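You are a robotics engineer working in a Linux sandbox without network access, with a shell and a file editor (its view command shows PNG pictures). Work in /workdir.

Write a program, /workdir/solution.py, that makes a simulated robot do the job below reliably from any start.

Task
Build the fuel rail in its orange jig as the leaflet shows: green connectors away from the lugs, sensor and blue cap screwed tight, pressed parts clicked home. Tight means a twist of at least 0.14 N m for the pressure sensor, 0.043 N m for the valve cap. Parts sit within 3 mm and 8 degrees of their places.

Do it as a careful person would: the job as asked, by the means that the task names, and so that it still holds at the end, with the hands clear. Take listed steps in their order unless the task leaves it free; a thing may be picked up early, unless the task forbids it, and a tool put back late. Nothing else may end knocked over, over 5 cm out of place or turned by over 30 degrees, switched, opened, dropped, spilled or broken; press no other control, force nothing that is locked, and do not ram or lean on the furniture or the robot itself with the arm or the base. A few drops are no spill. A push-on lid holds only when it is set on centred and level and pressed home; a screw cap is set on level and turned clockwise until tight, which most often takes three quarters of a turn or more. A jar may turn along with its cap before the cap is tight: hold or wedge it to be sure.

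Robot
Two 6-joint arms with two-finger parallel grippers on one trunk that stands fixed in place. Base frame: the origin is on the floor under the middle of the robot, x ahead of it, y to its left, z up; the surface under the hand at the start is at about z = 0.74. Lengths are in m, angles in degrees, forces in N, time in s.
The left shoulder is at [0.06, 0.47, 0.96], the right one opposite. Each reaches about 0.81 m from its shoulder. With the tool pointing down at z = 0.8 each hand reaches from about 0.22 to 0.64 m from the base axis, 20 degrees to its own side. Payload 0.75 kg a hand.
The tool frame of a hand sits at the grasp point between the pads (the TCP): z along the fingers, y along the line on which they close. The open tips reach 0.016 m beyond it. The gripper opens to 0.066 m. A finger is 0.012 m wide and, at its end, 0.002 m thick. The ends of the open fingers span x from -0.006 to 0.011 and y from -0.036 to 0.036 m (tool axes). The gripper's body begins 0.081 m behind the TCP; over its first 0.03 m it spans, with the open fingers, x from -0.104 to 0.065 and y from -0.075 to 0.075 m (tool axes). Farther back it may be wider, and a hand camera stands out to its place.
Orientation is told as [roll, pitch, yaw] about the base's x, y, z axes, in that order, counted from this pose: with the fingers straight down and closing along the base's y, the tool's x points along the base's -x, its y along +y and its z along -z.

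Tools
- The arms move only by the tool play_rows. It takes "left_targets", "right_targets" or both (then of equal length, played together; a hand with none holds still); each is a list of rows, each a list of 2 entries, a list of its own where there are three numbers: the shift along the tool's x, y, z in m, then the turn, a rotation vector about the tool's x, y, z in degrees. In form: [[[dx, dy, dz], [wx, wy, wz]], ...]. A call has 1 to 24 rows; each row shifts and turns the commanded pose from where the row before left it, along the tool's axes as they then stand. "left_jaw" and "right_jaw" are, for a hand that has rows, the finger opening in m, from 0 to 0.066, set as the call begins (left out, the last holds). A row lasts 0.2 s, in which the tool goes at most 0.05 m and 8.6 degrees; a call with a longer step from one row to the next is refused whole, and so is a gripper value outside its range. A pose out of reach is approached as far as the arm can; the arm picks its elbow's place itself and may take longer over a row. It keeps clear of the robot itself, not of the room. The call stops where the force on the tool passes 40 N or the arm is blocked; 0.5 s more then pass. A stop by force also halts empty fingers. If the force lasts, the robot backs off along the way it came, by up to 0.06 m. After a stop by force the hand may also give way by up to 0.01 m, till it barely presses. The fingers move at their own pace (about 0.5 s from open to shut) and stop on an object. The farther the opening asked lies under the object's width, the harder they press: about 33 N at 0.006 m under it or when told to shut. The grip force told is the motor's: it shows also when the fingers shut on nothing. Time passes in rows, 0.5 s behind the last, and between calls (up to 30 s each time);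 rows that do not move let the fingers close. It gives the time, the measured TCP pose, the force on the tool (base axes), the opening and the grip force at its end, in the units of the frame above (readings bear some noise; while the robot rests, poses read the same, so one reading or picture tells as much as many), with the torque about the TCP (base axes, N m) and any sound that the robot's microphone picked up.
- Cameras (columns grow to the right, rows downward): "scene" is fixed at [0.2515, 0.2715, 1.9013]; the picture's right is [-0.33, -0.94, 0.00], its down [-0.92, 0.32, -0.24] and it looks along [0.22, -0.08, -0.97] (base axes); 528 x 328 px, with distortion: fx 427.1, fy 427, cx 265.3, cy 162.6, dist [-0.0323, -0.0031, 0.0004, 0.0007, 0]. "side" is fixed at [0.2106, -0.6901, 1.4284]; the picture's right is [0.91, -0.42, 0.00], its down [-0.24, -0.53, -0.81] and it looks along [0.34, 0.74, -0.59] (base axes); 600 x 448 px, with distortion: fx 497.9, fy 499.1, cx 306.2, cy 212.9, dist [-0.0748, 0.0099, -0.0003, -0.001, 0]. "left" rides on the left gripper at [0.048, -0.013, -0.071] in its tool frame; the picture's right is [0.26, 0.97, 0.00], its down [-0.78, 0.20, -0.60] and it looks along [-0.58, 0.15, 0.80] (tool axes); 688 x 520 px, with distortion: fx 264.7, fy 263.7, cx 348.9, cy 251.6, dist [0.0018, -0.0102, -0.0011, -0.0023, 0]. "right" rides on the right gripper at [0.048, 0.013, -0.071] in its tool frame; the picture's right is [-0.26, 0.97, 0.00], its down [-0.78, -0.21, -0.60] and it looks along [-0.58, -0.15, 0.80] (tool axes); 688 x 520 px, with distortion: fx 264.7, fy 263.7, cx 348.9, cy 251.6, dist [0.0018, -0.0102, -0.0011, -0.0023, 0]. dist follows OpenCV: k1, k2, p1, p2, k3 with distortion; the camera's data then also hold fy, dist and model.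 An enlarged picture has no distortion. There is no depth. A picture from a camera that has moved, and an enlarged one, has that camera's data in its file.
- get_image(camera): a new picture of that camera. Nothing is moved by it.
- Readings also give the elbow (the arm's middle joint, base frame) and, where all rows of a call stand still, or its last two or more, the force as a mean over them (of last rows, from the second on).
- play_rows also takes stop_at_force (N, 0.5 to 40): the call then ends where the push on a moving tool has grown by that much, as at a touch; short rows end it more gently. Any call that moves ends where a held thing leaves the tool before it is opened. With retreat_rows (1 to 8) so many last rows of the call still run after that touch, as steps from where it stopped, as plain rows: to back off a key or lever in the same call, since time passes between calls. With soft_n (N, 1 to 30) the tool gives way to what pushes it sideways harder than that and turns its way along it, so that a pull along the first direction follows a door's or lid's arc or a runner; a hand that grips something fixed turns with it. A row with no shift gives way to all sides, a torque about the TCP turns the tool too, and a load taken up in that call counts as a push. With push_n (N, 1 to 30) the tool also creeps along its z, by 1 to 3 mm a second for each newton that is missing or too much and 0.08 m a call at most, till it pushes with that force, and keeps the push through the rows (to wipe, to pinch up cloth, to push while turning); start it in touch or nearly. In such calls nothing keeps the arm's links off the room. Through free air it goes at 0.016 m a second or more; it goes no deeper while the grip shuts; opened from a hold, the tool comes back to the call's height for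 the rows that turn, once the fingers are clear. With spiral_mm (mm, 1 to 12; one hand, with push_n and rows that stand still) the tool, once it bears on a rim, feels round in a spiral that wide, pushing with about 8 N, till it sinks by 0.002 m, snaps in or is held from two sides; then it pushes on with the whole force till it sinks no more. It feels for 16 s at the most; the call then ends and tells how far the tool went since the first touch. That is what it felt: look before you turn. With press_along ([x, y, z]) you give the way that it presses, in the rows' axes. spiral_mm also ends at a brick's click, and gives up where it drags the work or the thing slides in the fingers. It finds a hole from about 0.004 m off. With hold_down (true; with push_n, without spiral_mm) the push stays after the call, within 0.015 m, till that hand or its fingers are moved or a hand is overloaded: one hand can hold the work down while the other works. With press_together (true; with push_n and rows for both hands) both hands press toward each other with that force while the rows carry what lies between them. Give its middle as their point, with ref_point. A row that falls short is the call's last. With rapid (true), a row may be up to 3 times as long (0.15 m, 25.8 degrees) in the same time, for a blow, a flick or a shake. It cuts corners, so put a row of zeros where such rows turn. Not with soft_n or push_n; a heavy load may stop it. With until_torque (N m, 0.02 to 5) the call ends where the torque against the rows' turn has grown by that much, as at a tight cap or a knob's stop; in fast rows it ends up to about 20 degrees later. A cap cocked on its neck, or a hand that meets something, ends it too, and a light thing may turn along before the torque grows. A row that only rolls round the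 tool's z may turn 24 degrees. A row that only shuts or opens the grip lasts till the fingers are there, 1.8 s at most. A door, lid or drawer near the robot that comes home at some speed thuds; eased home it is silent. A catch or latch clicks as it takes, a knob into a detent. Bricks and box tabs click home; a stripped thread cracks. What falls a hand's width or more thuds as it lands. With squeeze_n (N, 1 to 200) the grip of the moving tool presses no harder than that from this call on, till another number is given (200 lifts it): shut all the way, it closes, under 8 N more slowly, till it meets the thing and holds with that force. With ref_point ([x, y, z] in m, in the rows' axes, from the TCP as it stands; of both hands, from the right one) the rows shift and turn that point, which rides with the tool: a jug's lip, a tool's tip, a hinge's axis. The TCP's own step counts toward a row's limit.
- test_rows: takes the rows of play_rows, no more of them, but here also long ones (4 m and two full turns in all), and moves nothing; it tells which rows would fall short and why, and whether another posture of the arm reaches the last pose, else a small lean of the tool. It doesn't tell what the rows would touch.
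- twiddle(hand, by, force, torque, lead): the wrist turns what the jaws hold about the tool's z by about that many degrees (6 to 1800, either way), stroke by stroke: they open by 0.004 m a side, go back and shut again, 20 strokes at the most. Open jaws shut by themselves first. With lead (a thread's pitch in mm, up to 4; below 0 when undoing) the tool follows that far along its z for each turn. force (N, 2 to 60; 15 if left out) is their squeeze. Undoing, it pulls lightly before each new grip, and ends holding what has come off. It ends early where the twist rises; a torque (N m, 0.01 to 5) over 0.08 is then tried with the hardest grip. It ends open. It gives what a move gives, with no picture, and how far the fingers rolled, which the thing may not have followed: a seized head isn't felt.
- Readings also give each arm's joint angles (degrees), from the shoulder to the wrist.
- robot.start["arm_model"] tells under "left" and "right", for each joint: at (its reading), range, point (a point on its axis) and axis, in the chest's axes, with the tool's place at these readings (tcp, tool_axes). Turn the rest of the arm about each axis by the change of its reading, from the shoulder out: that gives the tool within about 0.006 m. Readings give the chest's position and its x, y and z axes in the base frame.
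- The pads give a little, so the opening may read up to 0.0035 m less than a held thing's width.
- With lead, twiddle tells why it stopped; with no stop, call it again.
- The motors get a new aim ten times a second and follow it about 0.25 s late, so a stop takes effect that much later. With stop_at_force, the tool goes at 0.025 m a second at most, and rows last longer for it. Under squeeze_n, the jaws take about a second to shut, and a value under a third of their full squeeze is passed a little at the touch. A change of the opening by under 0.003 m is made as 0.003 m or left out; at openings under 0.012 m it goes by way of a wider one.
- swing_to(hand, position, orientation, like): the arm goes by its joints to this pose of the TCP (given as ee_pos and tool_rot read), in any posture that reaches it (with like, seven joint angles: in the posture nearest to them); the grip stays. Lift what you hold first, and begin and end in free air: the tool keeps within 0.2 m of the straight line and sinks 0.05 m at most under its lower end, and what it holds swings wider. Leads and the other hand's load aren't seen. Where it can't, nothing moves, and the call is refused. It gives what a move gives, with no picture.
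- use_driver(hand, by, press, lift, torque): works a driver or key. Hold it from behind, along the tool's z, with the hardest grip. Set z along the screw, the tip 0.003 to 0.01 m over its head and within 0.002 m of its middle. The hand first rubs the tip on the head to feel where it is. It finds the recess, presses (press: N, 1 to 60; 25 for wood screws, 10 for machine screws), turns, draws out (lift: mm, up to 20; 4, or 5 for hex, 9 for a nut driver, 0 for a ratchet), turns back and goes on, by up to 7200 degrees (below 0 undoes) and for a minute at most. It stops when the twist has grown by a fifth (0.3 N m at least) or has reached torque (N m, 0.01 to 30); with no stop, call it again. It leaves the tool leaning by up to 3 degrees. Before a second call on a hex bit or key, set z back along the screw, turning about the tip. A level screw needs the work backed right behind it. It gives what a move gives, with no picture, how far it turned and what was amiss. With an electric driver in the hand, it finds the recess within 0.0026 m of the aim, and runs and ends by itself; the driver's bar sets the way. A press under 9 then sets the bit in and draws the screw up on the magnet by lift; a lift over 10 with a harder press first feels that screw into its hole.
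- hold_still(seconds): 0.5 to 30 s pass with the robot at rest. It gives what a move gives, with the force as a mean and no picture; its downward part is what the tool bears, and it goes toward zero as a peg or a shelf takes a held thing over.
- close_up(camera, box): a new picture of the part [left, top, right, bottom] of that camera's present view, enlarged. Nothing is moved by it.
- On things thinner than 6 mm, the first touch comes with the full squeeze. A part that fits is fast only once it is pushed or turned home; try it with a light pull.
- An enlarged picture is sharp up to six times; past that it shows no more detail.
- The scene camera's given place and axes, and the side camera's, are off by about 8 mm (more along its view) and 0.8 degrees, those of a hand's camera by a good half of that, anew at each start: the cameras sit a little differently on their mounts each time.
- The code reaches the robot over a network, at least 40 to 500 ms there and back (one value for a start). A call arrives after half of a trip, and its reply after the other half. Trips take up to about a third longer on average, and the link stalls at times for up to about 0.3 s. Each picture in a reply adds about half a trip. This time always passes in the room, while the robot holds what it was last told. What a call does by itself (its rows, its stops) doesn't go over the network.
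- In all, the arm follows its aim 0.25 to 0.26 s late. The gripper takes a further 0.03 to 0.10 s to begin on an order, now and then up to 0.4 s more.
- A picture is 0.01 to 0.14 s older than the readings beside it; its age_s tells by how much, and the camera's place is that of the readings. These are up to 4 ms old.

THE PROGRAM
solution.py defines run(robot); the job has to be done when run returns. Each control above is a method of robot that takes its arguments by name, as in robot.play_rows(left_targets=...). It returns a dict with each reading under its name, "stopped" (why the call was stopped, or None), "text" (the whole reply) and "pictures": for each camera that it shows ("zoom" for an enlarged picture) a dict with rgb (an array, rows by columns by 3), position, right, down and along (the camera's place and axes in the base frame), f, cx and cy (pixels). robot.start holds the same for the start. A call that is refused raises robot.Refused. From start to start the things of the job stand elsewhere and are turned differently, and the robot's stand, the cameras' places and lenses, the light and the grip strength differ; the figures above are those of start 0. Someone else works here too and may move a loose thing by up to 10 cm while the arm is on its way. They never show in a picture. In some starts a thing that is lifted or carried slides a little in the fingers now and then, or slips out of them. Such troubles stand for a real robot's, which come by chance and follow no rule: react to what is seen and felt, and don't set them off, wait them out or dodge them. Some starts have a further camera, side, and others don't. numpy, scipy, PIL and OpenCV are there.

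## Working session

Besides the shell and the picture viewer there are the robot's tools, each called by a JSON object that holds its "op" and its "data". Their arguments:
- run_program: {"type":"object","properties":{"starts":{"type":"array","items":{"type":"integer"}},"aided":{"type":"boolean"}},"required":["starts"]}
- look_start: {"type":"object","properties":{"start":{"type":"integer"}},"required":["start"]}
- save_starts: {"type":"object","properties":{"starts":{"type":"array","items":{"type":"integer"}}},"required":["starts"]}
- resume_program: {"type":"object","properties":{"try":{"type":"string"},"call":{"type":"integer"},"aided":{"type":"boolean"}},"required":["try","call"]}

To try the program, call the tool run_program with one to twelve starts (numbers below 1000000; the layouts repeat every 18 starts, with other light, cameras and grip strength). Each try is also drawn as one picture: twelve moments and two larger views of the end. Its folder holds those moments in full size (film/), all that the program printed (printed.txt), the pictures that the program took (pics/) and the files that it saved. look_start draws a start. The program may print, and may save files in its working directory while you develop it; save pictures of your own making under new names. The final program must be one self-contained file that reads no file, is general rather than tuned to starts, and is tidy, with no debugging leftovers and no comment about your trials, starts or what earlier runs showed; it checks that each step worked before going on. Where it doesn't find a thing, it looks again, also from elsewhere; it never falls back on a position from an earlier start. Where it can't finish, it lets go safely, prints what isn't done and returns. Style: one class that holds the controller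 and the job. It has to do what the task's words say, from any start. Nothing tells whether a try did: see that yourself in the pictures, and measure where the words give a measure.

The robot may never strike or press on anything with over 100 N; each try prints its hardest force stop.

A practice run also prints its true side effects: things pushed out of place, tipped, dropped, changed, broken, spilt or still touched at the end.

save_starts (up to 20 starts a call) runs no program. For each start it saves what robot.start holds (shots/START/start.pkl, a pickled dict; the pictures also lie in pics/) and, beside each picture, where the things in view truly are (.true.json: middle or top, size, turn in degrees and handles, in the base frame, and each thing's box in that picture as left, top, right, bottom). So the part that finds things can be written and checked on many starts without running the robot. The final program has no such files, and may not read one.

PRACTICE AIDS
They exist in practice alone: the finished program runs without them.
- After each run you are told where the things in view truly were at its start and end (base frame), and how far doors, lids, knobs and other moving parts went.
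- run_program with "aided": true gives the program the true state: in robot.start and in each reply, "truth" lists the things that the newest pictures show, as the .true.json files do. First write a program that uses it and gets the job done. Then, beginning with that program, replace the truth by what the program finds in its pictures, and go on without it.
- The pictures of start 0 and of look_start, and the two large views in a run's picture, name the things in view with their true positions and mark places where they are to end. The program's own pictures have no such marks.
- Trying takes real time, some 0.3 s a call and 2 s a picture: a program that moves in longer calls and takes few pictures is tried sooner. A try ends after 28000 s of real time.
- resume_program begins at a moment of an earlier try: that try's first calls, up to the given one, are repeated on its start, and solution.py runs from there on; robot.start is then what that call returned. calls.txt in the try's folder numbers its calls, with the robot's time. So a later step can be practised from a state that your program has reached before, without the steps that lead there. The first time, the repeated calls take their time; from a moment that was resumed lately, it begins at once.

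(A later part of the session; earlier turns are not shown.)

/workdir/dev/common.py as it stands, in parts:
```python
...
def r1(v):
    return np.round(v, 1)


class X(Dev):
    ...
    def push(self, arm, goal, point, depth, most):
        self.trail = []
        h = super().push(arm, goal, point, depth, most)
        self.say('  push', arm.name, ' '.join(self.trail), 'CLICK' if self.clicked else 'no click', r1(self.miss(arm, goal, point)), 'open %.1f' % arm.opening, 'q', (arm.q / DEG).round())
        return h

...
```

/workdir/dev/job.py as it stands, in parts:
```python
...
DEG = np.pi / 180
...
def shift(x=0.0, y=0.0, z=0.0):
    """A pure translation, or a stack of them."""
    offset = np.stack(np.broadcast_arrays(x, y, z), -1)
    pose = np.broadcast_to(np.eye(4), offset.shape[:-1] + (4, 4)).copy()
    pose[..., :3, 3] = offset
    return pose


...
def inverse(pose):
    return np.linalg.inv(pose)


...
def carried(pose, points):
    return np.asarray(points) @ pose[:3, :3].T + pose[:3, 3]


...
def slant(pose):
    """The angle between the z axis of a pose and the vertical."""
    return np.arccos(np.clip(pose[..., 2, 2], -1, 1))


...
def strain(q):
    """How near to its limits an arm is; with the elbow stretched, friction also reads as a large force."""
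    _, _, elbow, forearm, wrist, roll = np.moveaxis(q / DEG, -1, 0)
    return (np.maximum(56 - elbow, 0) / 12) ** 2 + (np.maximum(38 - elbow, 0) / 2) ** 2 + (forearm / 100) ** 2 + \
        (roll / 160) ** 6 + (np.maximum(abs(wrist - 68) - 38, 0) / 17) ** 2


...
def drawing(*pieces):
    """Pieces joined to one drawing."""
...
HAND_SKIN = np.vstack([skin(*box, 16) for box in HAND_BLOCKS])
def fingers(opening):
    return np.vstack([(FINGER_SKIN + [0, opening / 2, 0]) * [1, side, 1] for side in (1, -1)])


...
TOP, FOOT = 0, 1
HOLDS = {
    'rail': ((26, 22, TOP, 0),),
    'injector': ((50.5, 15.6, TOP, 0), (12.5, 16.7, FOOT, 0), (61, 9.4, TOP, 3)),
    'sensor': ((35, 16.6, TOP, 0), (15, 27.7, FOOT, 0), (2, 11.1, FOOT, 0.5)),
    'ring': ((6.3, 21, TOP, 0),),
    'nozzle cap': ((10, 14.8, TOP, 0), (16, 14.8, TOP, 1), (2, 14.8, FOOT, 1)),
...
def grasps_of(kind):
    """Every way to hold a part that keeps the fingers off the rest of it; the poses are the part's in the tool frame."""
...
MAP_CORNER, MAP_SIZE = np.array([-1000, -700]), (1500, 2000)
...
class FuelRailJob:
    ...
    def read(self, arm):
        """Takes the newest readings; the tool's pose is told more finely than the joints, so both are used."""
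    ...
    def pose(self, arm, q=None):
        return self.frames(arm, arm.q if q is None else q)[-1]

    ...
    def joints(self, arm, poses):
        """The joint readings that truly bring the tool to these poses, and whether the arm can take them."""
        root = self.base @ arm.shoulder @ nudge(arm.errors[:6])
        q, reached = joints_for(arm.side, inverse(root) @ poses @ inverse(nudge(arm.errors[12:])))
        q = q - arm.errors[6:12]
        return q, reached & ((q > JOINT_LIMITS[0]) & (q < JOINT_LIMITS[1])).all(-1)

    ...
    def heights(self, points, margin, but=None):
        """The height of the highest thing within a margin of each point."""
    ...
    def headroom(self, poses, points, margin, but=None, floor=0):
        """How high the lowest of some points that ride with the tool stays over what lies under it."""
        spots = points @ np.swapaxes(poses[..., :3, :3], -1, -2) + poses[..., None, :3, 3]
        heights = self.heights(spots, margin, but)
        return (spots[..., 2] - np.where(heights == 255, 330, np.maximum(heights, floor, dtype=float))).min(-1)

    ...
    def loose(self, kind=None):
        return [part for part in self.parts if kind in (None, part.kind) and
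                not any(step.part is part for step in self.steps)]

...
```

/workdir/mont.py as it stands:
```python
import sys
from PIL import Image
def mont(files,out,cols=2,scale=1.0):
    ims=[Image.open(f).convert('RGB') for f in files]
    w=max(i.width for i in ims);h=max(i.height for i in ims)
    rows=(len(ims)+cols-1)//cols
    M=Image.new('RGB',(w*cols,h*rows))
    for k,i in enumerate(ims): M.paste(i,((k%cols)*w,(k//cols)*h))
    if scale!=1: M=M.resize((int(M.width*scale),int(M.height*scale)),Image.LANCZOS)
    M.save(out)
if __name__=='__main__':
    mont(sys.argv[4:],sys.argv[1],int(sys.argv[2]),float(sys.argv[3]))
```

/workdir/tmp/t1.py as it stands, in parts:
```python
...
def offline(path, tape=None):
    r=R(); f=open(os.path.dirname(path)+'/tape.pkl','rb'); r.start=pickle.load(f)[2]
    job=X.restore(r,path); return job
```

View /workdir/tmp/m.png

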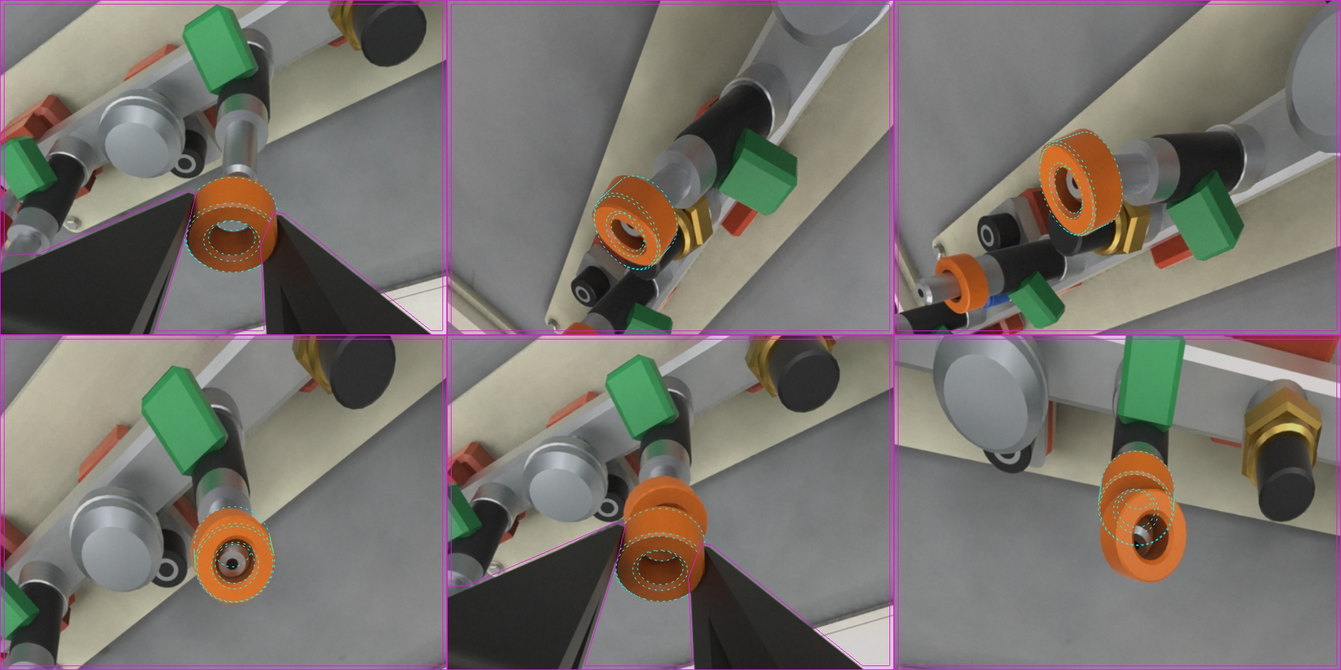

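```bash
cd /workdir && for d in runs/047_* runs/052_* runs/055_*; do awk -v d=${d#runs/} '/STEP ring/{p=1} /STEP nozzle/{p=0} p&&/close_on/{o=$13; l=$11} p&&/push/{s=$0; sub(/.*\] 3:/,"3:",s); sub(/ open.*/,"",s); e=$0; sub(/.* open /,"",e); sub(/ q.*/,"",e); printf "%s lean %s open %s->%s %s\n", d,l,o,e,s} p&&/follow ring/{m=$8} p&&/inspect/{ if (m<0.6) print "      inspect merit", m}' $d/log.txt; done | sed 's/ no click//' | cut -c1-150 | head -120
```

```text
047_start21 lean 10 open 18.4->20.1 3:21.6 3:20.5 3:16.2 3:13.6 3:12.6 3:12.5 5:12.4 7:8.3 7:0.3 7:-2.0 [ 0.9 -0.4 -1.9]
047_start21 lean 0 open 19.0->20.4 3:23.4 3:20.3 3:18.4 3:14.5 3:12.4 3:9.9 3:7.3 3:5.1 3:1.4 3:-1.0 3:-1.3 5:-5.3 [ 0.2 -0.6 -5.4]
047_start21 lean 0 open 19.0->20.1 3:21.2 3:18.6 3:15.2 3:11.3 3:9.1 3:6.2 3:3.4 3:0.2 3:-0.7 5:-3.0 [ 0.3 -0.5 -3.1]
047_start21 lean 0 open 19.0->20.1 3:21.7 3:18.3 3:13.4 3:9.2 3:6.6 3:4.2 3:0.6 3:-1.2 3:-1.6 [-0.2 -0.3 -1.8]
047_start22 lean -10 open 20.0->20.3 3:22.5 5:19.6 5:13.7 5:10.8 5:3.8 5:-2.7 [ 1.6 -0.4 -2.8]
047_start22 lean 0 open 18.1->19.7 3:21.7 3:16.0 3:15.3 5:12.2 5:4.8 5:2.7 5:-1.7 [ 0.7 -0.  -1.7]
047_start22 lean 0 open 18.8->19.9 3:21.5 3:19.4 3:15.6 3:13.1 3:11.0 3:9.0 3:6.1 3:3.0 3:0.1 3:-2.7 [ 0.2 -0.1 -2.5]
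047_start22 lean 0 open 18.8->19.7 3:21.5 3:18.6 3:16.1 3:13.5 3:11.6 3:9.3 3:6.9 3:4.8 3:3.0 3:1.1 3:-0.9 3:-1.4 5:-3.6 [ 0.3 -0.4 -3.5]
047_start24 lean 10 open 17.3->16.8 3:26.0 5:25.8 7:21.4 7:14.0 7:11.6 7:9.7 7:-2.8 [ 2.7 -1.3 -1. ]
047_start24 lean 0 open 19.0->19.9 3:22.4 3:19.2 3:18.5 5:15.8 5:10.7 5:4.5 5:-0.6 5:-5.3 [ 0.9 -0.9 -5.4]
047_start24 lean 0 open 18.9->20.0 3:21.6 3:18.0 3:14.3 3:11.8 3:9.1 3:5.9 3:3.4 3:0.8 3:-1.7 [ 0.4 -0.2 -1.7]
047_start24 lean 0 open 20.3->20.3 3:22.8 3:19.5 3:16.3 3:14.8 3:13.0 3:11.8 3:9.8 3:8.3 3:7.0 3:5.5 3:2.6 3:-0.3 3:-3.8 [ 0.5 -1.6 -3.9]
047_start25 lean 0 open 20.2->20.8 3:21.9 3:18.4 3:15.4 3:14.4 5:8.9 5:6.6 5:5.5 5:-0.6 5:-3.0 [-1.  -1.  -2.9]
047_start25 lean 10 open 19.8->20.2 3:26.5 5:19.8 5:16.3 5:10.6 5:5.4 5:3.2 5:-2.9 [ 0.  -0.5 -3. ]
047_start25 lean 0 open 19.2->19.8 3:20.9 3:20.3 5:18.8 5:18.6 7:17.4 7:7.1 7:1.8 7:0.1 7:-4.6 [ 0.1 -0.5 -4.6]
047_start25 lean 0 open 19.8->19.8 3:20.4 3:15.8 3:11.0 3:5.9 3:1.0 3:-1.1 3:-3.9 [ 0.8 -0.2 -4. ]
047_start31 lean 20 open 20.2->20.6 3:22.0 3:20.7 3:18.4 3:15.0 3:11.9 3:8.2 3:3.7 3:-0.9 3:-2.4 [-0.7  0.3 -2.7]
047_start31 lean 0 open 18.9->20.4 3:21.2 3:20.0 3:15.4 3:15.1 5:12.6 5:9.1 5:6.7 5:2.5 5:2.2 7:-0.6 7:-6.0 [ 1.1 -0.4 -6.1]
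047_start31 lean 0 open 19.9->20.6 3:22.3 3:20.4 3:19.8 5:16.4 5:13.8 5:10.4 5:6.8 5:4.2 5:1.3 5:-1.0 5:-2.3 [ 0.1  0.4 -2.5]
047_start31 lean 0 open 19.1->20.4 3:21.1 3:19.4 3:17.3 3:13.7 3:12.7 5:10.1 5:7.4 5:4.1 5:1.1 5:-0.9 5:-3.9 [-0.  -0.3 -4.1]
052_start32 lean 10 open 18.5->19.8 3:20.8 3:19.6 3:19.5 5:15.3 5:13.9 5:12.8 5:12.0 7:11.1 [ 0.   0.  12.4]
052_start32 lean 0 open 18.8->20.5 3:21.0 3:15.3 3:14.8 5:11.6 5:4.4 5:0.8 5:-6.0 [ 0.7  0.7 -6.1]
052_start32 lean 0 open 19.1->19.1 3:21.5 3:20.7 5:20.7 7:20.2 [-0.1  1.7 20.2]
052_start32 lean 0 open 20.5->20.5 3:21.7 3:19.6 3:16.9 3:14.6 3:11.9 3:9.6 3:8.5 3:7.7 5:3.8 5:0.1 5:-3.7 [-0.1 -0.4 -4.1]
052_start33 lean 0 open 18.4->20.0 3:22.6 3:20.4 3:18.0 3:13.0 3:10.8 3:8.0 3:6.4 3:2.8 3:0.1 3:-2.2 [-0.4  0.7 -2.3]
052_start33 lean 0 open 19.2->20.0 3:22.3 3:19.5 3:18.5 3:15.4 3:13.2 3:10.6 3:7.5 3:6.1 3:3.5 3:0.6 3:-0.6 3:-2.3 [ 0.5  0.5 -2.4]
052_start33 lean 0 open 18.8->20.4 3:22.8 3:20.9 3:18.8 3:16.9 3:14.1 3:13.5 5:11.1 5:6.6 5:2.1 5:0.2 5:-3.4 [-0.6 -0.7 -3.4]
052_start33 lean 20 open 18.4->15.6 3:22.5 5:18.7 5:16.4 5:14.3 5:13.9 7:8.3 7:3.1 7:-1.5 7:-12.2 [ -4.2  -3.3 -12. ]
052_start35 lean 10 open 18.6->19.9 3:21.3 3:19.0 3:15.5 3:13.4 3:12.3 3:9.4 3:6.3 3:5.7 5:4.1 5:4.0 7:-0.3 7:-8.9 [ 2.4 -1.  -8.7]
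052_start35 lean 0 open 18.8->20.3 3:23.2 3:20.0 3:17.4 3:15.1 3:12.7 3:10.6 3:9.1 3:6.3 3:6.1 5:5.2 7:4.9 [0.1 0.7 5.3]
052_start35 lean 0 open 19.4->19.9 3:21.2 3:19.5 3:16.8 3:14.3 3:11.6 3:9.8 3:8.3 3:6.3 3:4.6 3:2.7 3:0.6 3:-1.6 [ 0.2  0.3 -1.8]
052_start35 lean 0 open 19.0->19.9 3:24.0 3:21.8 3:20.7 3:18.1 3:16.5 3:14.7 3:11.3 3:10.0 3:8.6 3:6.6 3:4.1 3:2.1 3:0.8 3:-1.2 3:-2.1 [ 0.3 -0.3 -2. 
052_start36 lean 0 open 19.0->20.1 3:21.3 3:18.7 3:16.5 3:12.3 3:6.4 3:2.2 3:-1.6 [-0.3 -0.7 -1.5]
052_start36 lean 0 open 19.4->19.7 3:23.2 3:21.3 3:19.3 3:19.2 5:18.8 7:14.7 7:8.5 7:3.7 7:-2.3 [-0.3 -0.3 -2.2]
052_start36 lean 10 open 19.7->20.1 3:18.1 3:16.0 3:16.1 5:12.9 5:12.9 7:11.8 7:10.1 7:8.3 7:8.1 [-0.6 -0.3 11.1]
052_start36 lean 20 open 19.0->20.4 3:22.5 3:20.5 3:18.9 3:15.8 3:15.6 5:14.6 5:9.9 5:4.8 5:3.4 5:-0.7 5:-3.8 [ 0.2  0.2 -3.9]
052_start37 lean 20 open 18.1->20.8 3:24.1 3:17.2 3:13.9 3:12.8 3:11.3 3:10.6 5:6.7 5:0.8 5:-6.3 [-1.9 -1.9 -6.6]
052_start37 lean 10 open 18.9->19.9 3:17.3 3:15.6 3:15.4 5:17.4 7:10.0 7:8.5 7:8.5 [ 0.4 -0.1  9.9]
052_start37 lean 0 open 18.9->20.2 3:24.4 3:23.9 5:21.3 5:12.2 5:7.3 5:5.9 5:-1.5 [ 1.   0.4 -1.7]
052_start37 lean 0 open 19.1->19.7 3:18.3 3:17.1 3:14.5 3:14.2 5:12.3 5:7.7 5:2.6 5:0.8 5:-2.7 [-0.4 -0.1 -2.9]
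052_start44 lean 0 open 18.6->19.8 3:23.8 3:22.1 3:18.4 3:16.9 3:14.7 3:11.5 3:10.0 3:8.5 3:6.7 3:4.6 3:3.8 5:-0.4 5:-3.0 [ 0.5  0.5 -3.3]
052_start44 lean 0 open 18.9->19.8 3:19.6 3:18.4 3:15.0 3:13.0 3:10.3 3:6.8 3:5.6 3:2.7 3:0.2 3:-0.1 5:-5.0 [-1.  -0.1 -5.2]
052_start44 lean 20 open 19.8->20.1 3:25.3 5:24.1 5:18.0 5:14.8 5:11.0 5:7.6 5:4.9 5:-0.7 5:-7.9 [ 1.3 -1.8 -8. ]
052_start44 lean 0 open 19.2->20.5 3:22.9 3:21.7 3:20.3 3:14.4 3:11.2 3:8.5 3:6.4 3:3.4 3:0.5 3:-2.2 [ 0.7 -0.1 -1.8]
052_start47 lean 0 open 18.6->19.8 3:21.9 3:19.8 3:17.2 3:13.1 3:10.5 3:8.2 3:5.0 3:2.5 3:0.0 3:-2.0 [-0.6 -0.1 -1.9]
052_start47 lean 0 open 18.6->19.8 3:22.3 3:19.0 3:17.6 3:14.8 3:10.6 3:7.4 3:4.3 3:0.1 3:-1.1 3:-4.1 [-0.5  0.1 -4.1]
052_start47 lean 10 open 18.6->16.7 3:18.0 3:9.7 3:8.6 3:8.7 5:7.2 5:-1.9 [-1.  -1.4 -1.9]
      inspect merit 0.46
052_start47 lean 20 open 18.6->18.6 3:22.4 3:21.9 5:21.4 7:20.8 [ 0.5 -0.3 21. ]
055_start20 lean 0 open 18.2->19.8 3:22.9 3:20.8 3:18.9 3:14.6 3:13.6 5:6.2 5:1.8 5:-3.4 [-0.8 -1.1 -3.5]
055_start20 lean 20 open 19.5->19.8 3:20.3 3:16.5 3:15.4 3:13.5 3:12.3 3:9.8 3:3.5 3:1.9 3:1.6 5:1.1 7:-7.2 [-1.4 -1.7 -7.4]
055_start20 lean 0 open 20.5->20.8 3:21.6 3:21.7 5:19.0 5:18.7 7:18.2 [-1.3  0.7 18.1]
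055_start20 lean 0 open 19.1->20.8 3:21.4 3:19.0 3:18.7 5:14.8 5:12.7 5:10.9 5:10.1 7:5.2 7:2.7 7:-2.5 [-0.  -0.8 -2.6]
055_start23 lean 0 open 19.2->20.4 3:21.7 3:15.8 3:12.4 3:9.9 3:7.0 3:4.6 3:2.3 3:0.1 3:-1.4 3:-1.8 [-0.7 -0.5 -1.9]
055_start23 lean 0 open 18.9->20.0 3:21.5 3:20.3 3:20.3 5:17.8 5:12.5 5:7.4 5:5.1 5:3.1 5:-1.2 5:-4.6 [-0.8 -1.2 -4.6]
055_start23 lean 20 open 18.9->20.4 3:21.9 3:20.4 3:19.7 5:14.6 5:14.1 7:12.5 7:4.7 7:1.3 7:-6.7 [-1.2 -1.5 -6.7]
055_start23 lean 20 open 19.6->20.0 3:22.4 3:18.6 3:15.2 3:12.7 3:10.4 3:6.8 3:3.2 3:0.6 3:-3.0 [-0.   0.1 -3.1]
055_start54 lean 0 open 18.5->19.8 3:22.9 3:20.6 3:18.1 3:15.6 3:10.5 3:7.6 3:3.7 3:1.3 3:-0.9 3:-3.9 [-0.5 -0.4 -4. ]
055_start54 lean 0 open 18.8->20.5 3:20.9 3:17.8 3:17.0 5:12.8 5:12.1 7:5.9 7:0.8 7:-3.2 [-0.4 -0.6 -3.3]
055_start54 lean 10 open 19.5->17.2 3:22.2 3:21.7 5:20.2 5:19.8 7:16.2 7:10.2 7:1.5 7:-3.1 [-1.6 -0.7 -3. ]
      inspect merit 0.29
      inspect merit 0.13
      inspect merit 0.43
      inspect merit 0.41
055_start54 lean 10 open 17.5->20.8 3:21.5 3:22.0 5:20.4 5:20.5 7:12.2 7:11.5 [-1.6 -0.4 12. ]
      inspect merit 0.48
      inspect merit 0.50
      inspect merit 0.52
      inspect merit 0.07
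055_start65 lean 0 open 18.7->19.7 3:20.6 3:18.4 3:14.1 3:10.9 3:8.9 3:5.5 3:2.8 3:-0.6 3:-0.9 5:-1.8 [ 0.1  1.  -1.6]
055_start65 lean 0 open 18.7->19.9 3:23.4 3:20.5 3:17.8 3:15.0 3:11.9 3:7.9 3:7.8 5:6.3 5:0.3 5:-1.1 5:-3.0 [ 0.7  0.3 -2.9]
055_start65 lean 10 open 19.5->19.9 3:26.8 5:21.9 5:15.3 5:7.3 5:1.3 5:-5.7 [-0.9 -0.9 -4.1]
055_start65 lean 0 open 18.9->19.7 3:22.5 3:20.0 3:17.8 3:15.3 3:13.1 3:11.0 3:8.7 3:6.1 3:4.0 3:1.7 3:-0.3 3:-1.7 [ 0.4  0.1 -1.7]
055_start70 lean 0 open 20.5->19.8 3:21.2 3:16.0 3:11.9 3:11.0 5:5.4 5:4.1 5:-0.6 5:-5.2 [-0.4 -0.5 -3.9]
055_start70 lean 0 open 19.5->19.8 3:20.6 3:16.8 3:12.6 3:8.4 3:7.0 3:5.5 3:2.4 3:-0.1 3:-0.6 5:-5.4 [ 0.7 -0.6 -4.8]
055_start70 lean 0 open 19.8->20.5 3:24.3 5:20.7 5:17.9 5:13.8 5:12.6 5:11.4 5:8.3 5:5.8 5:2.9 5:-0.4 5:-2.8 [-0.7  0.  -2.7]
055_start70 lean 0 open 19.8->19.8 3:21.1 3:17.7 3:14.8 3:12.8 3:9.9 3:8.2 3:5.2 3:2.9 3:0.3 3:-0.9 3:-2.0 [ 0.1 -0.4 -2. ]
055_start83 lean 0 open 18.7->19.9 3:22.3 3:20.4 3:18.0 3:14.9 3:13.3 3:10.8 3:8.2 3:5.1 3:3.4 3:0.4 3:-1.6 [-0.3  0.6 -1.6]
055_start83 lean 0 open 16.8->19.9 3:20.8 3:19.7 3:19.7 5:17.8 5:13.7 5:12.9 7:8.6 7:2.8 7:-3.0 [-0.9 -0.3 -3. ]
055_start83 lean 10 open 19.5->19.9 3:20.3 3:17.5 3:16.2 3:13.9 3:11.5 3:8.8 3:5.7 3:3.4 3:-1.0 3:-3.2 [-0.3 -0.1 -3.5]
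055_start83 lean 0 open 20.7->19.9 3:22.9 3:18.5 3:15.2 3:9.7 3:7.2 3:4.9 3:-1.0 3:-3.7 [ 1.  -0.3 -2.7]
```

```bash
cd /workdir && cat tmp/t1.py; awk '/STEP injector/{n++} n>=4' runs/055_start70/log.txt | cut -c1-200 | head -12; grep -c SHOVE runs/05[25]_*/log.txt; d=runs/055_start52; python3 mont.py tmp/m.png 3 0.65 $d/f0690_85.jpg $d/f0705_86.jpg $d/f0707_87.jpg runs/055_start63/f0549_49.jpg runs/055_start63/f0563_50.jpg runs/055_start45/f0526_43.jpg
```

```text
import sys; sys.path.insert(0,'/workdir/dev')
import os; os.chdir('/tmp')
src=open('/workdir/dev/job.py').read()+open('/workdir/dev/harness.py').read()+open('/workdir/dev/common.py').read()
exec(src)
class R: 
    n=0; clock=0; Refused=Exception
def offline(path, tape=None):
    r=R(); f=open(os.path.dirname(path)+'/tape.pkl','rb'); r.start=pickle.load(f)[2]
    job=X.restore(r,path); return job
#644 t=1414 cpu=168 STEP injector [139.5   0. ]
#644 t=1414 cpu=170 SET ASIDE ring
#644 t=1414 cpu=170 take ring [-399.5  214.2   -0.3] tilt 0
#647 t=1426 cpu=170   follow ring f0647_81.jpg merit 0.78 [-0.3  0.7  0.2] [ 0. -0.  0.]
#650 t=1432 cpu=170   close_on left w 21.0 end 0 lean 35 open 19.8 [0.8 0.1] q [ 24.  61.  56.   4.  31. -13.]
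#654 t=1446 cpu=176   follow ring f0654_82.jpg merit 0.53 [ 0.5  0.3 -2.3] [-0.4 -0.3  0.2]
#658 t=1453 cpu=176 put down True [ -69.5 -130.2   -0.2]
#658 t=1453 cpu=176 SHOVE injector [-347.7  233.6    8.9] room 13.0
#658 t=1453 cpu=178 shoved (array([-347.7,  233.6,    8.9]), 'room 13.0')
#658 t=1453 cpu=178 SHOVE injector [-347.7  233.6    8.9] room 13.0
#658 t=1453 cpu=180 shoved (array([-347.7,  233.6,    8.9]), 'room 13.0')
#658 t=1453 cpu=180 SHOVE injector [-347.7  233.6    8.9] room 13.0
runs/052_start27/log.txt:85
runs/052_start32/log.txt:1
runs/052_start33/log.txt:0
runs/052_start34/log.txt:0
runs/052_start35/log.txt:0
runs/052_start36/log.txt:0
runs/052_start37/log.txt:0
runs/052_start44/log.txt:0
runs/052_start47/log.txt:0
runs/055_start20/log.txt:0
runs/055_start23/log.txt:1
runs/055_start45/log.txt:1
runs/055_start52/log.txt:81
runs/055_start54/log.txt:0
runs/055_start63/log.txt:2
runs/055_start65/log.txt:0
runs/055_start70/log.txt:7
runs/055_start83/log.txt:0
```

View /workdir/tmp/m.png

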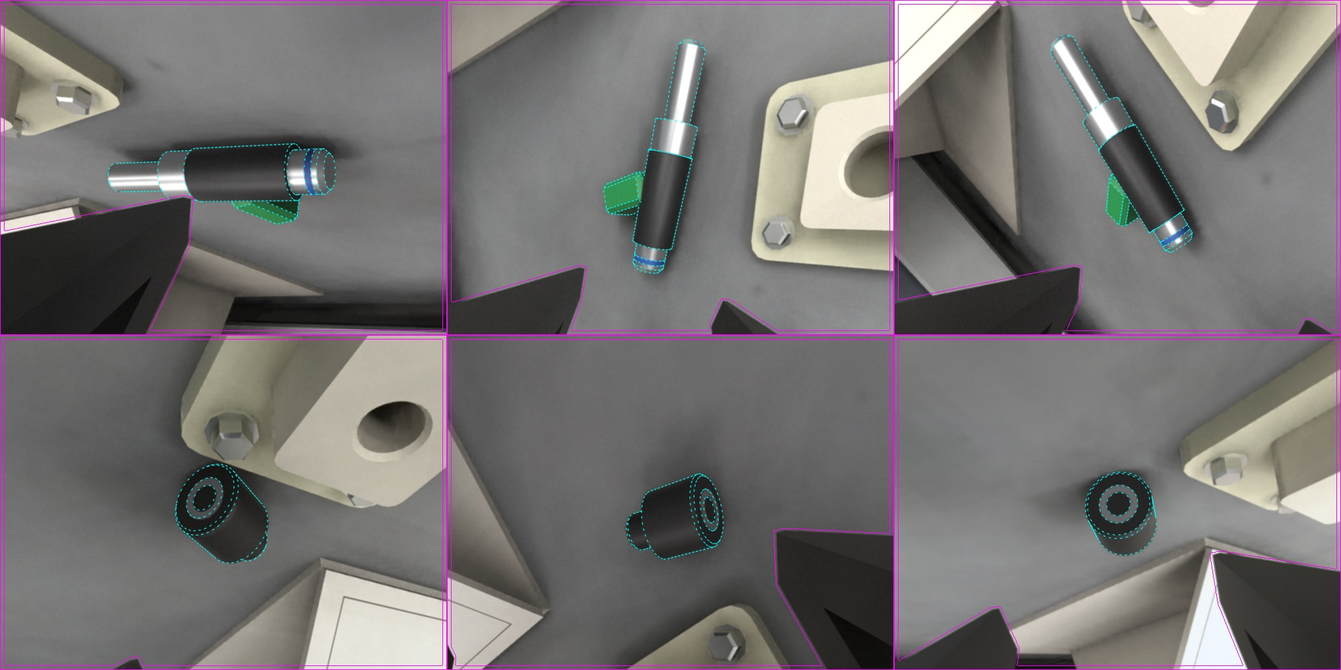

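```bash
cd /workdir && cat > tmp/a1.py <<'EOF'
exec(open('/workdir/tmp/t1.py').read())
def why(job,part):
    g=grasps_of(part.kind); poses=part.pose@inverse(g.poses)
    print(part.kind,'at',r1(part.pose[:3,3]),'axis',part.pose[:3,2],'base',r1(carried(inverse(job.base),carried(part.pose,part.drawing.middle))))
    for arm in job.arms:
        q,us=job.joints(arm,poses); lean=(np.pi-slant(poses))/DEG
        rows=np.flatnonzero(us&(lean<70))
        if not len(rows): continue
        out=[]
        for k in rows:
            f=lambda o,m: job.headroom(poses[k],fingers(o),m,part)
            tip=carried(poses[k],fingers(g.spans[k][1]))[:,2].min()
            out.append((min(f(g.spans[k][1],1),f(g.spans[k][0],1)),tip,job.headroom(poses[k],HAND_SKIN,6,part),lean[k],strain(q[k]),q[k][2]/DEG,q[k][4]/DEG,g.widths[k],g.depths[k],g.leans[k]/DEG,g.drawbacks[k]))
        out=np.array(out); out=out[(out[:,2]>0)]
        print(arm.name,len(rows),'room tip hand lean strain elbow wrist width depth glean drawback'); print(out[np.argsort(-np.minimum(out[:,0],1)*2+out[:,4])][:10].round(1))
if __name__!='y':
  job=offline('/workdir/runs/055_start52/state0672.pkl')
  for p in job.loose('ring'):
    if p.pose[0,3]<-390 and p.pose[1,3]>200: p.pose=shift(-84,-131,0)
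  why(job,job.loose('injector')[0])
  job=offline('/workdir/runs/055_start63/state0546.pkl')
  why(job,job.loose('bush')[0])
EOF
python3 tmp/a1.py
```

```text
injector at [-347.4  233.5    8.8] axis [ 0.97 -0.25 -0.01] base [704.9 139.6 748.4]
left 31 room tip hand lean strain elbow wrist width depth glean drawback
[[  -1.6   -1.6   18.2   43.9    1.1   45.5   29.1   16.7   13.8  -90.     1. ]
 [  -1.6   -1.6   12.2   43.9    1.2   43.2   31.2   16.7   13.8   90.     1. ]
 [  -2.2   -2.2   12.3   44.7    0.6   49.6   22.    16.7   13.8 -100.     1. ]
 [  -2.2   -2.2   13.2   44.7    0.6   48.5   23.2   16.7   13.8  100.     1. ]
 [  -2.1   -2.1    1.9   44.7    1.3   43.4   25.4   15.6   13.8 -100.     1. ]
 [  -2.1   -2.1    2.7   44.7    1.5   41.7   27.    15.6   13.8  100.     1. ]
 [  -2.7   -2.7    4.1   47.2    0.5   49.3   24.5   16.7   13.8 -110.     1. ]
 [  -2.7   -2.7    5.8   47.2    0.6   49.1   24.4   16.7   13.8  110.     1. ]
 [  -2.6   -2.6    3.8   47.2    1.1   44.5   24.7   15.6   13.8 -110.     1. ]
 [  -2.6   -2.6    5.5   47.2    1.2   44.    25.1   15.6   13.8  110.     1. ]]
bush at [285.6 208.3  11. ] axis [ 0.87 -0.48 -0.13] base [ 711.8 -211.7  749.6]
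right 136 room tip hand lean strain elbow wrist width depth glean drawback
[[ -6.4   0.5  22.7  39.9   0.6  47.5  34.   17.8  13.8 -60.    2. ]
 [ -6.7   1.   11.8  39.9   0.6  48.1  33.   17.8  13.8  60.    1. ]
 [ -6.8   1.   23.2  39.9   0.8  45.8  34.7  17.8  13.8 -60.    1. ]
 [ -7.1   0.3  14.6  44.5   0.3  52.   30.   17.8  13.8 -55.    2. ]
 [ -7.1   0.5  11.4  39.9   0.5  49.7  32.3  17.8  13.8  60.    2. ]
 [ -5.6   1.1  35.   30.9   3.6  36.4  45.7  17.8  13.8  70.    2. ]
 [ -7.3   0.2   6.3  49.2   0.4  55.2  28.4  17.8  13.8 -50.    2. ]
 [ -7.7   0.6   6.8  49.2   0.4  53.9  28.7  17.8  13.8 -50.    1. ]
 [ -8.6   0.8  15.   44.5   0.4  50.5  30.5  17.8  13.8 -55.    1. ]
 [ -9.2  -1.3  21.3  39.9   1.   44.7  35.   17.8  11.3 -60.    0. ]]
```

```bash
cd /workdir && cat > tmp/a2.py <<'EOF'
__name__='y'
exec(open('/workdir/tmp/a1.py').read())
HOLDS['bush']=HOLDS['bush']+((10.5,17.8,TOP,2),(13,17.8,TOP,2))
for path in ('055_start63/state0546','055_start45/state0509'):
  job=offline('/workdir/runs/%s.pkl'%path)
  p=job.loose('bush')[0]
  why(job,p)
job=offline('/workdir/runs/055_start63/state0546.pkl'); p=job.loose('bush')[0]
job.heights(np.zeros((1,3)),0,p)
H=list(job.maps.values())[-1][0]
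c=(np.array([285,208])-MAP_CORNER).astype(int)
im=H[c[1]-100:c[1]+100,c[0]-150:c[0]+150].copy()
im=cv2.applyColorMap(np.uint8(np.clip(im*6.0,0,255)),cv2.COLORMAP_JET); im=cv2.resize(im,None,fx=3,fy=3,interpolation=cv2.INTER_NEAREST)
for pt in carried(p.pose,p.drawing.skin): cv2.circle(im,(int((pt[0]-285+150)*3),int((pt[1]-208+100)*3)),1,(255,255,255),-1)
cv2.imwrite('/workdir/tmp/m.png',im[::-1])
EOF
python3 tmp/a2.py
```

```text
bush at [285.6 208.3  11. ] axis [ 0.87 -0.48 -0.13] base [ 711.8 -211.7  749.6]
right 262 room tip hand lean strain elbow wrist width depth glean drawback
[[ -4.7   1.8  23.9  39.9   1.3  42.9  36.   17.8  13.8 -60.    3. ]
 [ -5.1   1.5  23.6  39.9   1.   44.1  35.4  17.8  13.8 -60.    3. ]
 [ -6.4   0.5  22.7  39.9   0.6  47.5  34.   17.8  13.8 -60.    2. ]
 [ -6.6   1.6  15.8  44.5   0.6  48.   31.3  17.8  13.8 -55.    3. ]
 [ -6.7   1.   11.8  39.9   0.6  48.1  33.   17.8  13.8  60.    1. ]
 [ -6.9   1.2  15.5  44.5   0.5  49.1  31.   17.8  13.8 -55.    3. ]
 [ -6.8   1.   23.2  39.9   0.8  45.8  34.7  17.8  13.8 -60.    1. ]
 [ -7.1   0.3  14.6  44.5   0.3  52.   30.   17.8  13.8 -55.    2. ]
 [ -7.1   0.5  11.4  39.9   0.5  49.7  32.3  17.8  13.8  60.    2. ]
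 [ -5.6   1.1  35.   30.9   3.6  36.4  45.7  17.8  13.8  70.    2. ]]
bush at [286.6 208.8   9. ] axis [ 0.84 -0.54 -0.01] base [ 712.8 -211.8  748.8]
right 328 room tip hand lean strain elbow wrist width depth glean drawback
[[ -4.4   1.9  20.7  41.6   1.2  43.5  37.3  17.8  13.8 -50.    3. ]
 [ -4.4   1.9  20.7  41.6   1.4  42.1  37.8  17.8  13.8 -50.    3. ]
 [ -4.1   2.1  28.9  36.8   2.2  38.4  42.8  17.8  13.8 -55.    1. ]
 [ -4.4   2.   28.8  36.8   1.7  40.7  41.8  17.8  13.8 -55.    2. ]
 [ -5.1   1.8  20.6  41.6   0.7  47.1  36.   17.8  13.8 -50.    2. ]
 [ -5.    2.   18.5  36.8   1.2  44.2  39.3  17.8  13.8  55.    2. ]
 [ -4.7   2.1  18.7  36.8   2.3  38.7  41.6  17.8  13.8  55.    3. ]
 [ -4.2   2.3  30.7  32.    3.5  36.5  46.5  17.8  13.8  60.    2. ]
 [ -5.8   1.6  12.2  46.4   0.4  51.7  32.4  17.8  13.8 -45.    2. ]
 [ -5.7   1.8   6.3  41.6   0.7  48.   34.7  17.8  13.8  50.    1. ]]
```

View /workdir/tmp/m.png

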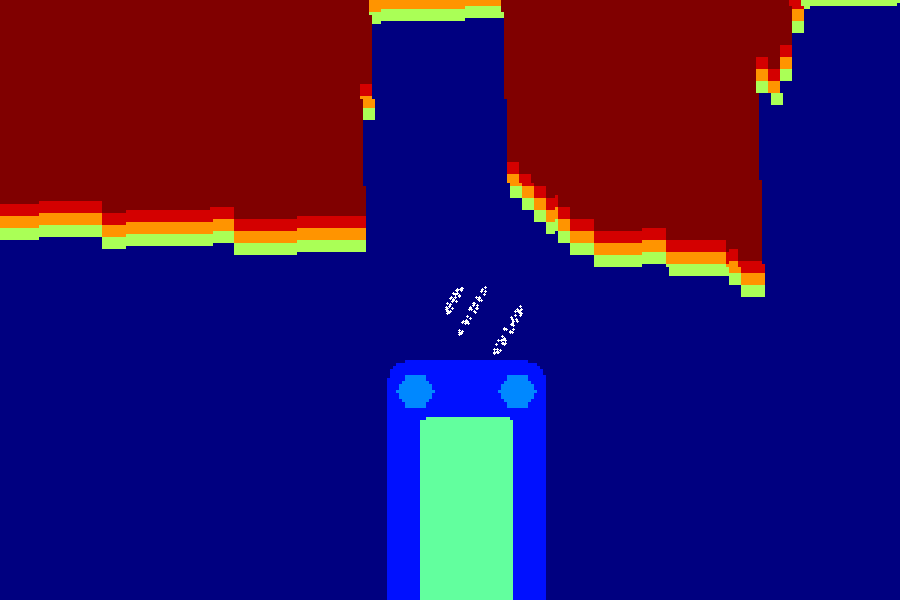

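```bash
cd /workdir; ls; wc -l src/*; cat build.py
```

```text
build.py
dev
mont.py
pics
runs
shots
solution.py
src
src_bak1
src_bak2
src_bak3
src_bak4
src_bak5
src_bak6
start0
tmp
   177 src/a_base.py
   333 src/b_shapes.py
   290 src/c_vision.py
   450 src/d_control.py
    62 src/e_setup.py
   236 src/f_find.py
   255 src/g_handle.py
   425 src/h_fit.py
  2228 total
import glob,sys
text=''.join(open(f).read() for f in sorted(glob.glob('/workdir/src/*.py')))
open('/workdir/dev/job.py','w').write(text)
if len(sys.argv)>1:
    extra=''.join(open(f).read() for f in sys.argv[1:] if f!='-')
    open('/workdir/solution.py','w').write(text+extra)
```

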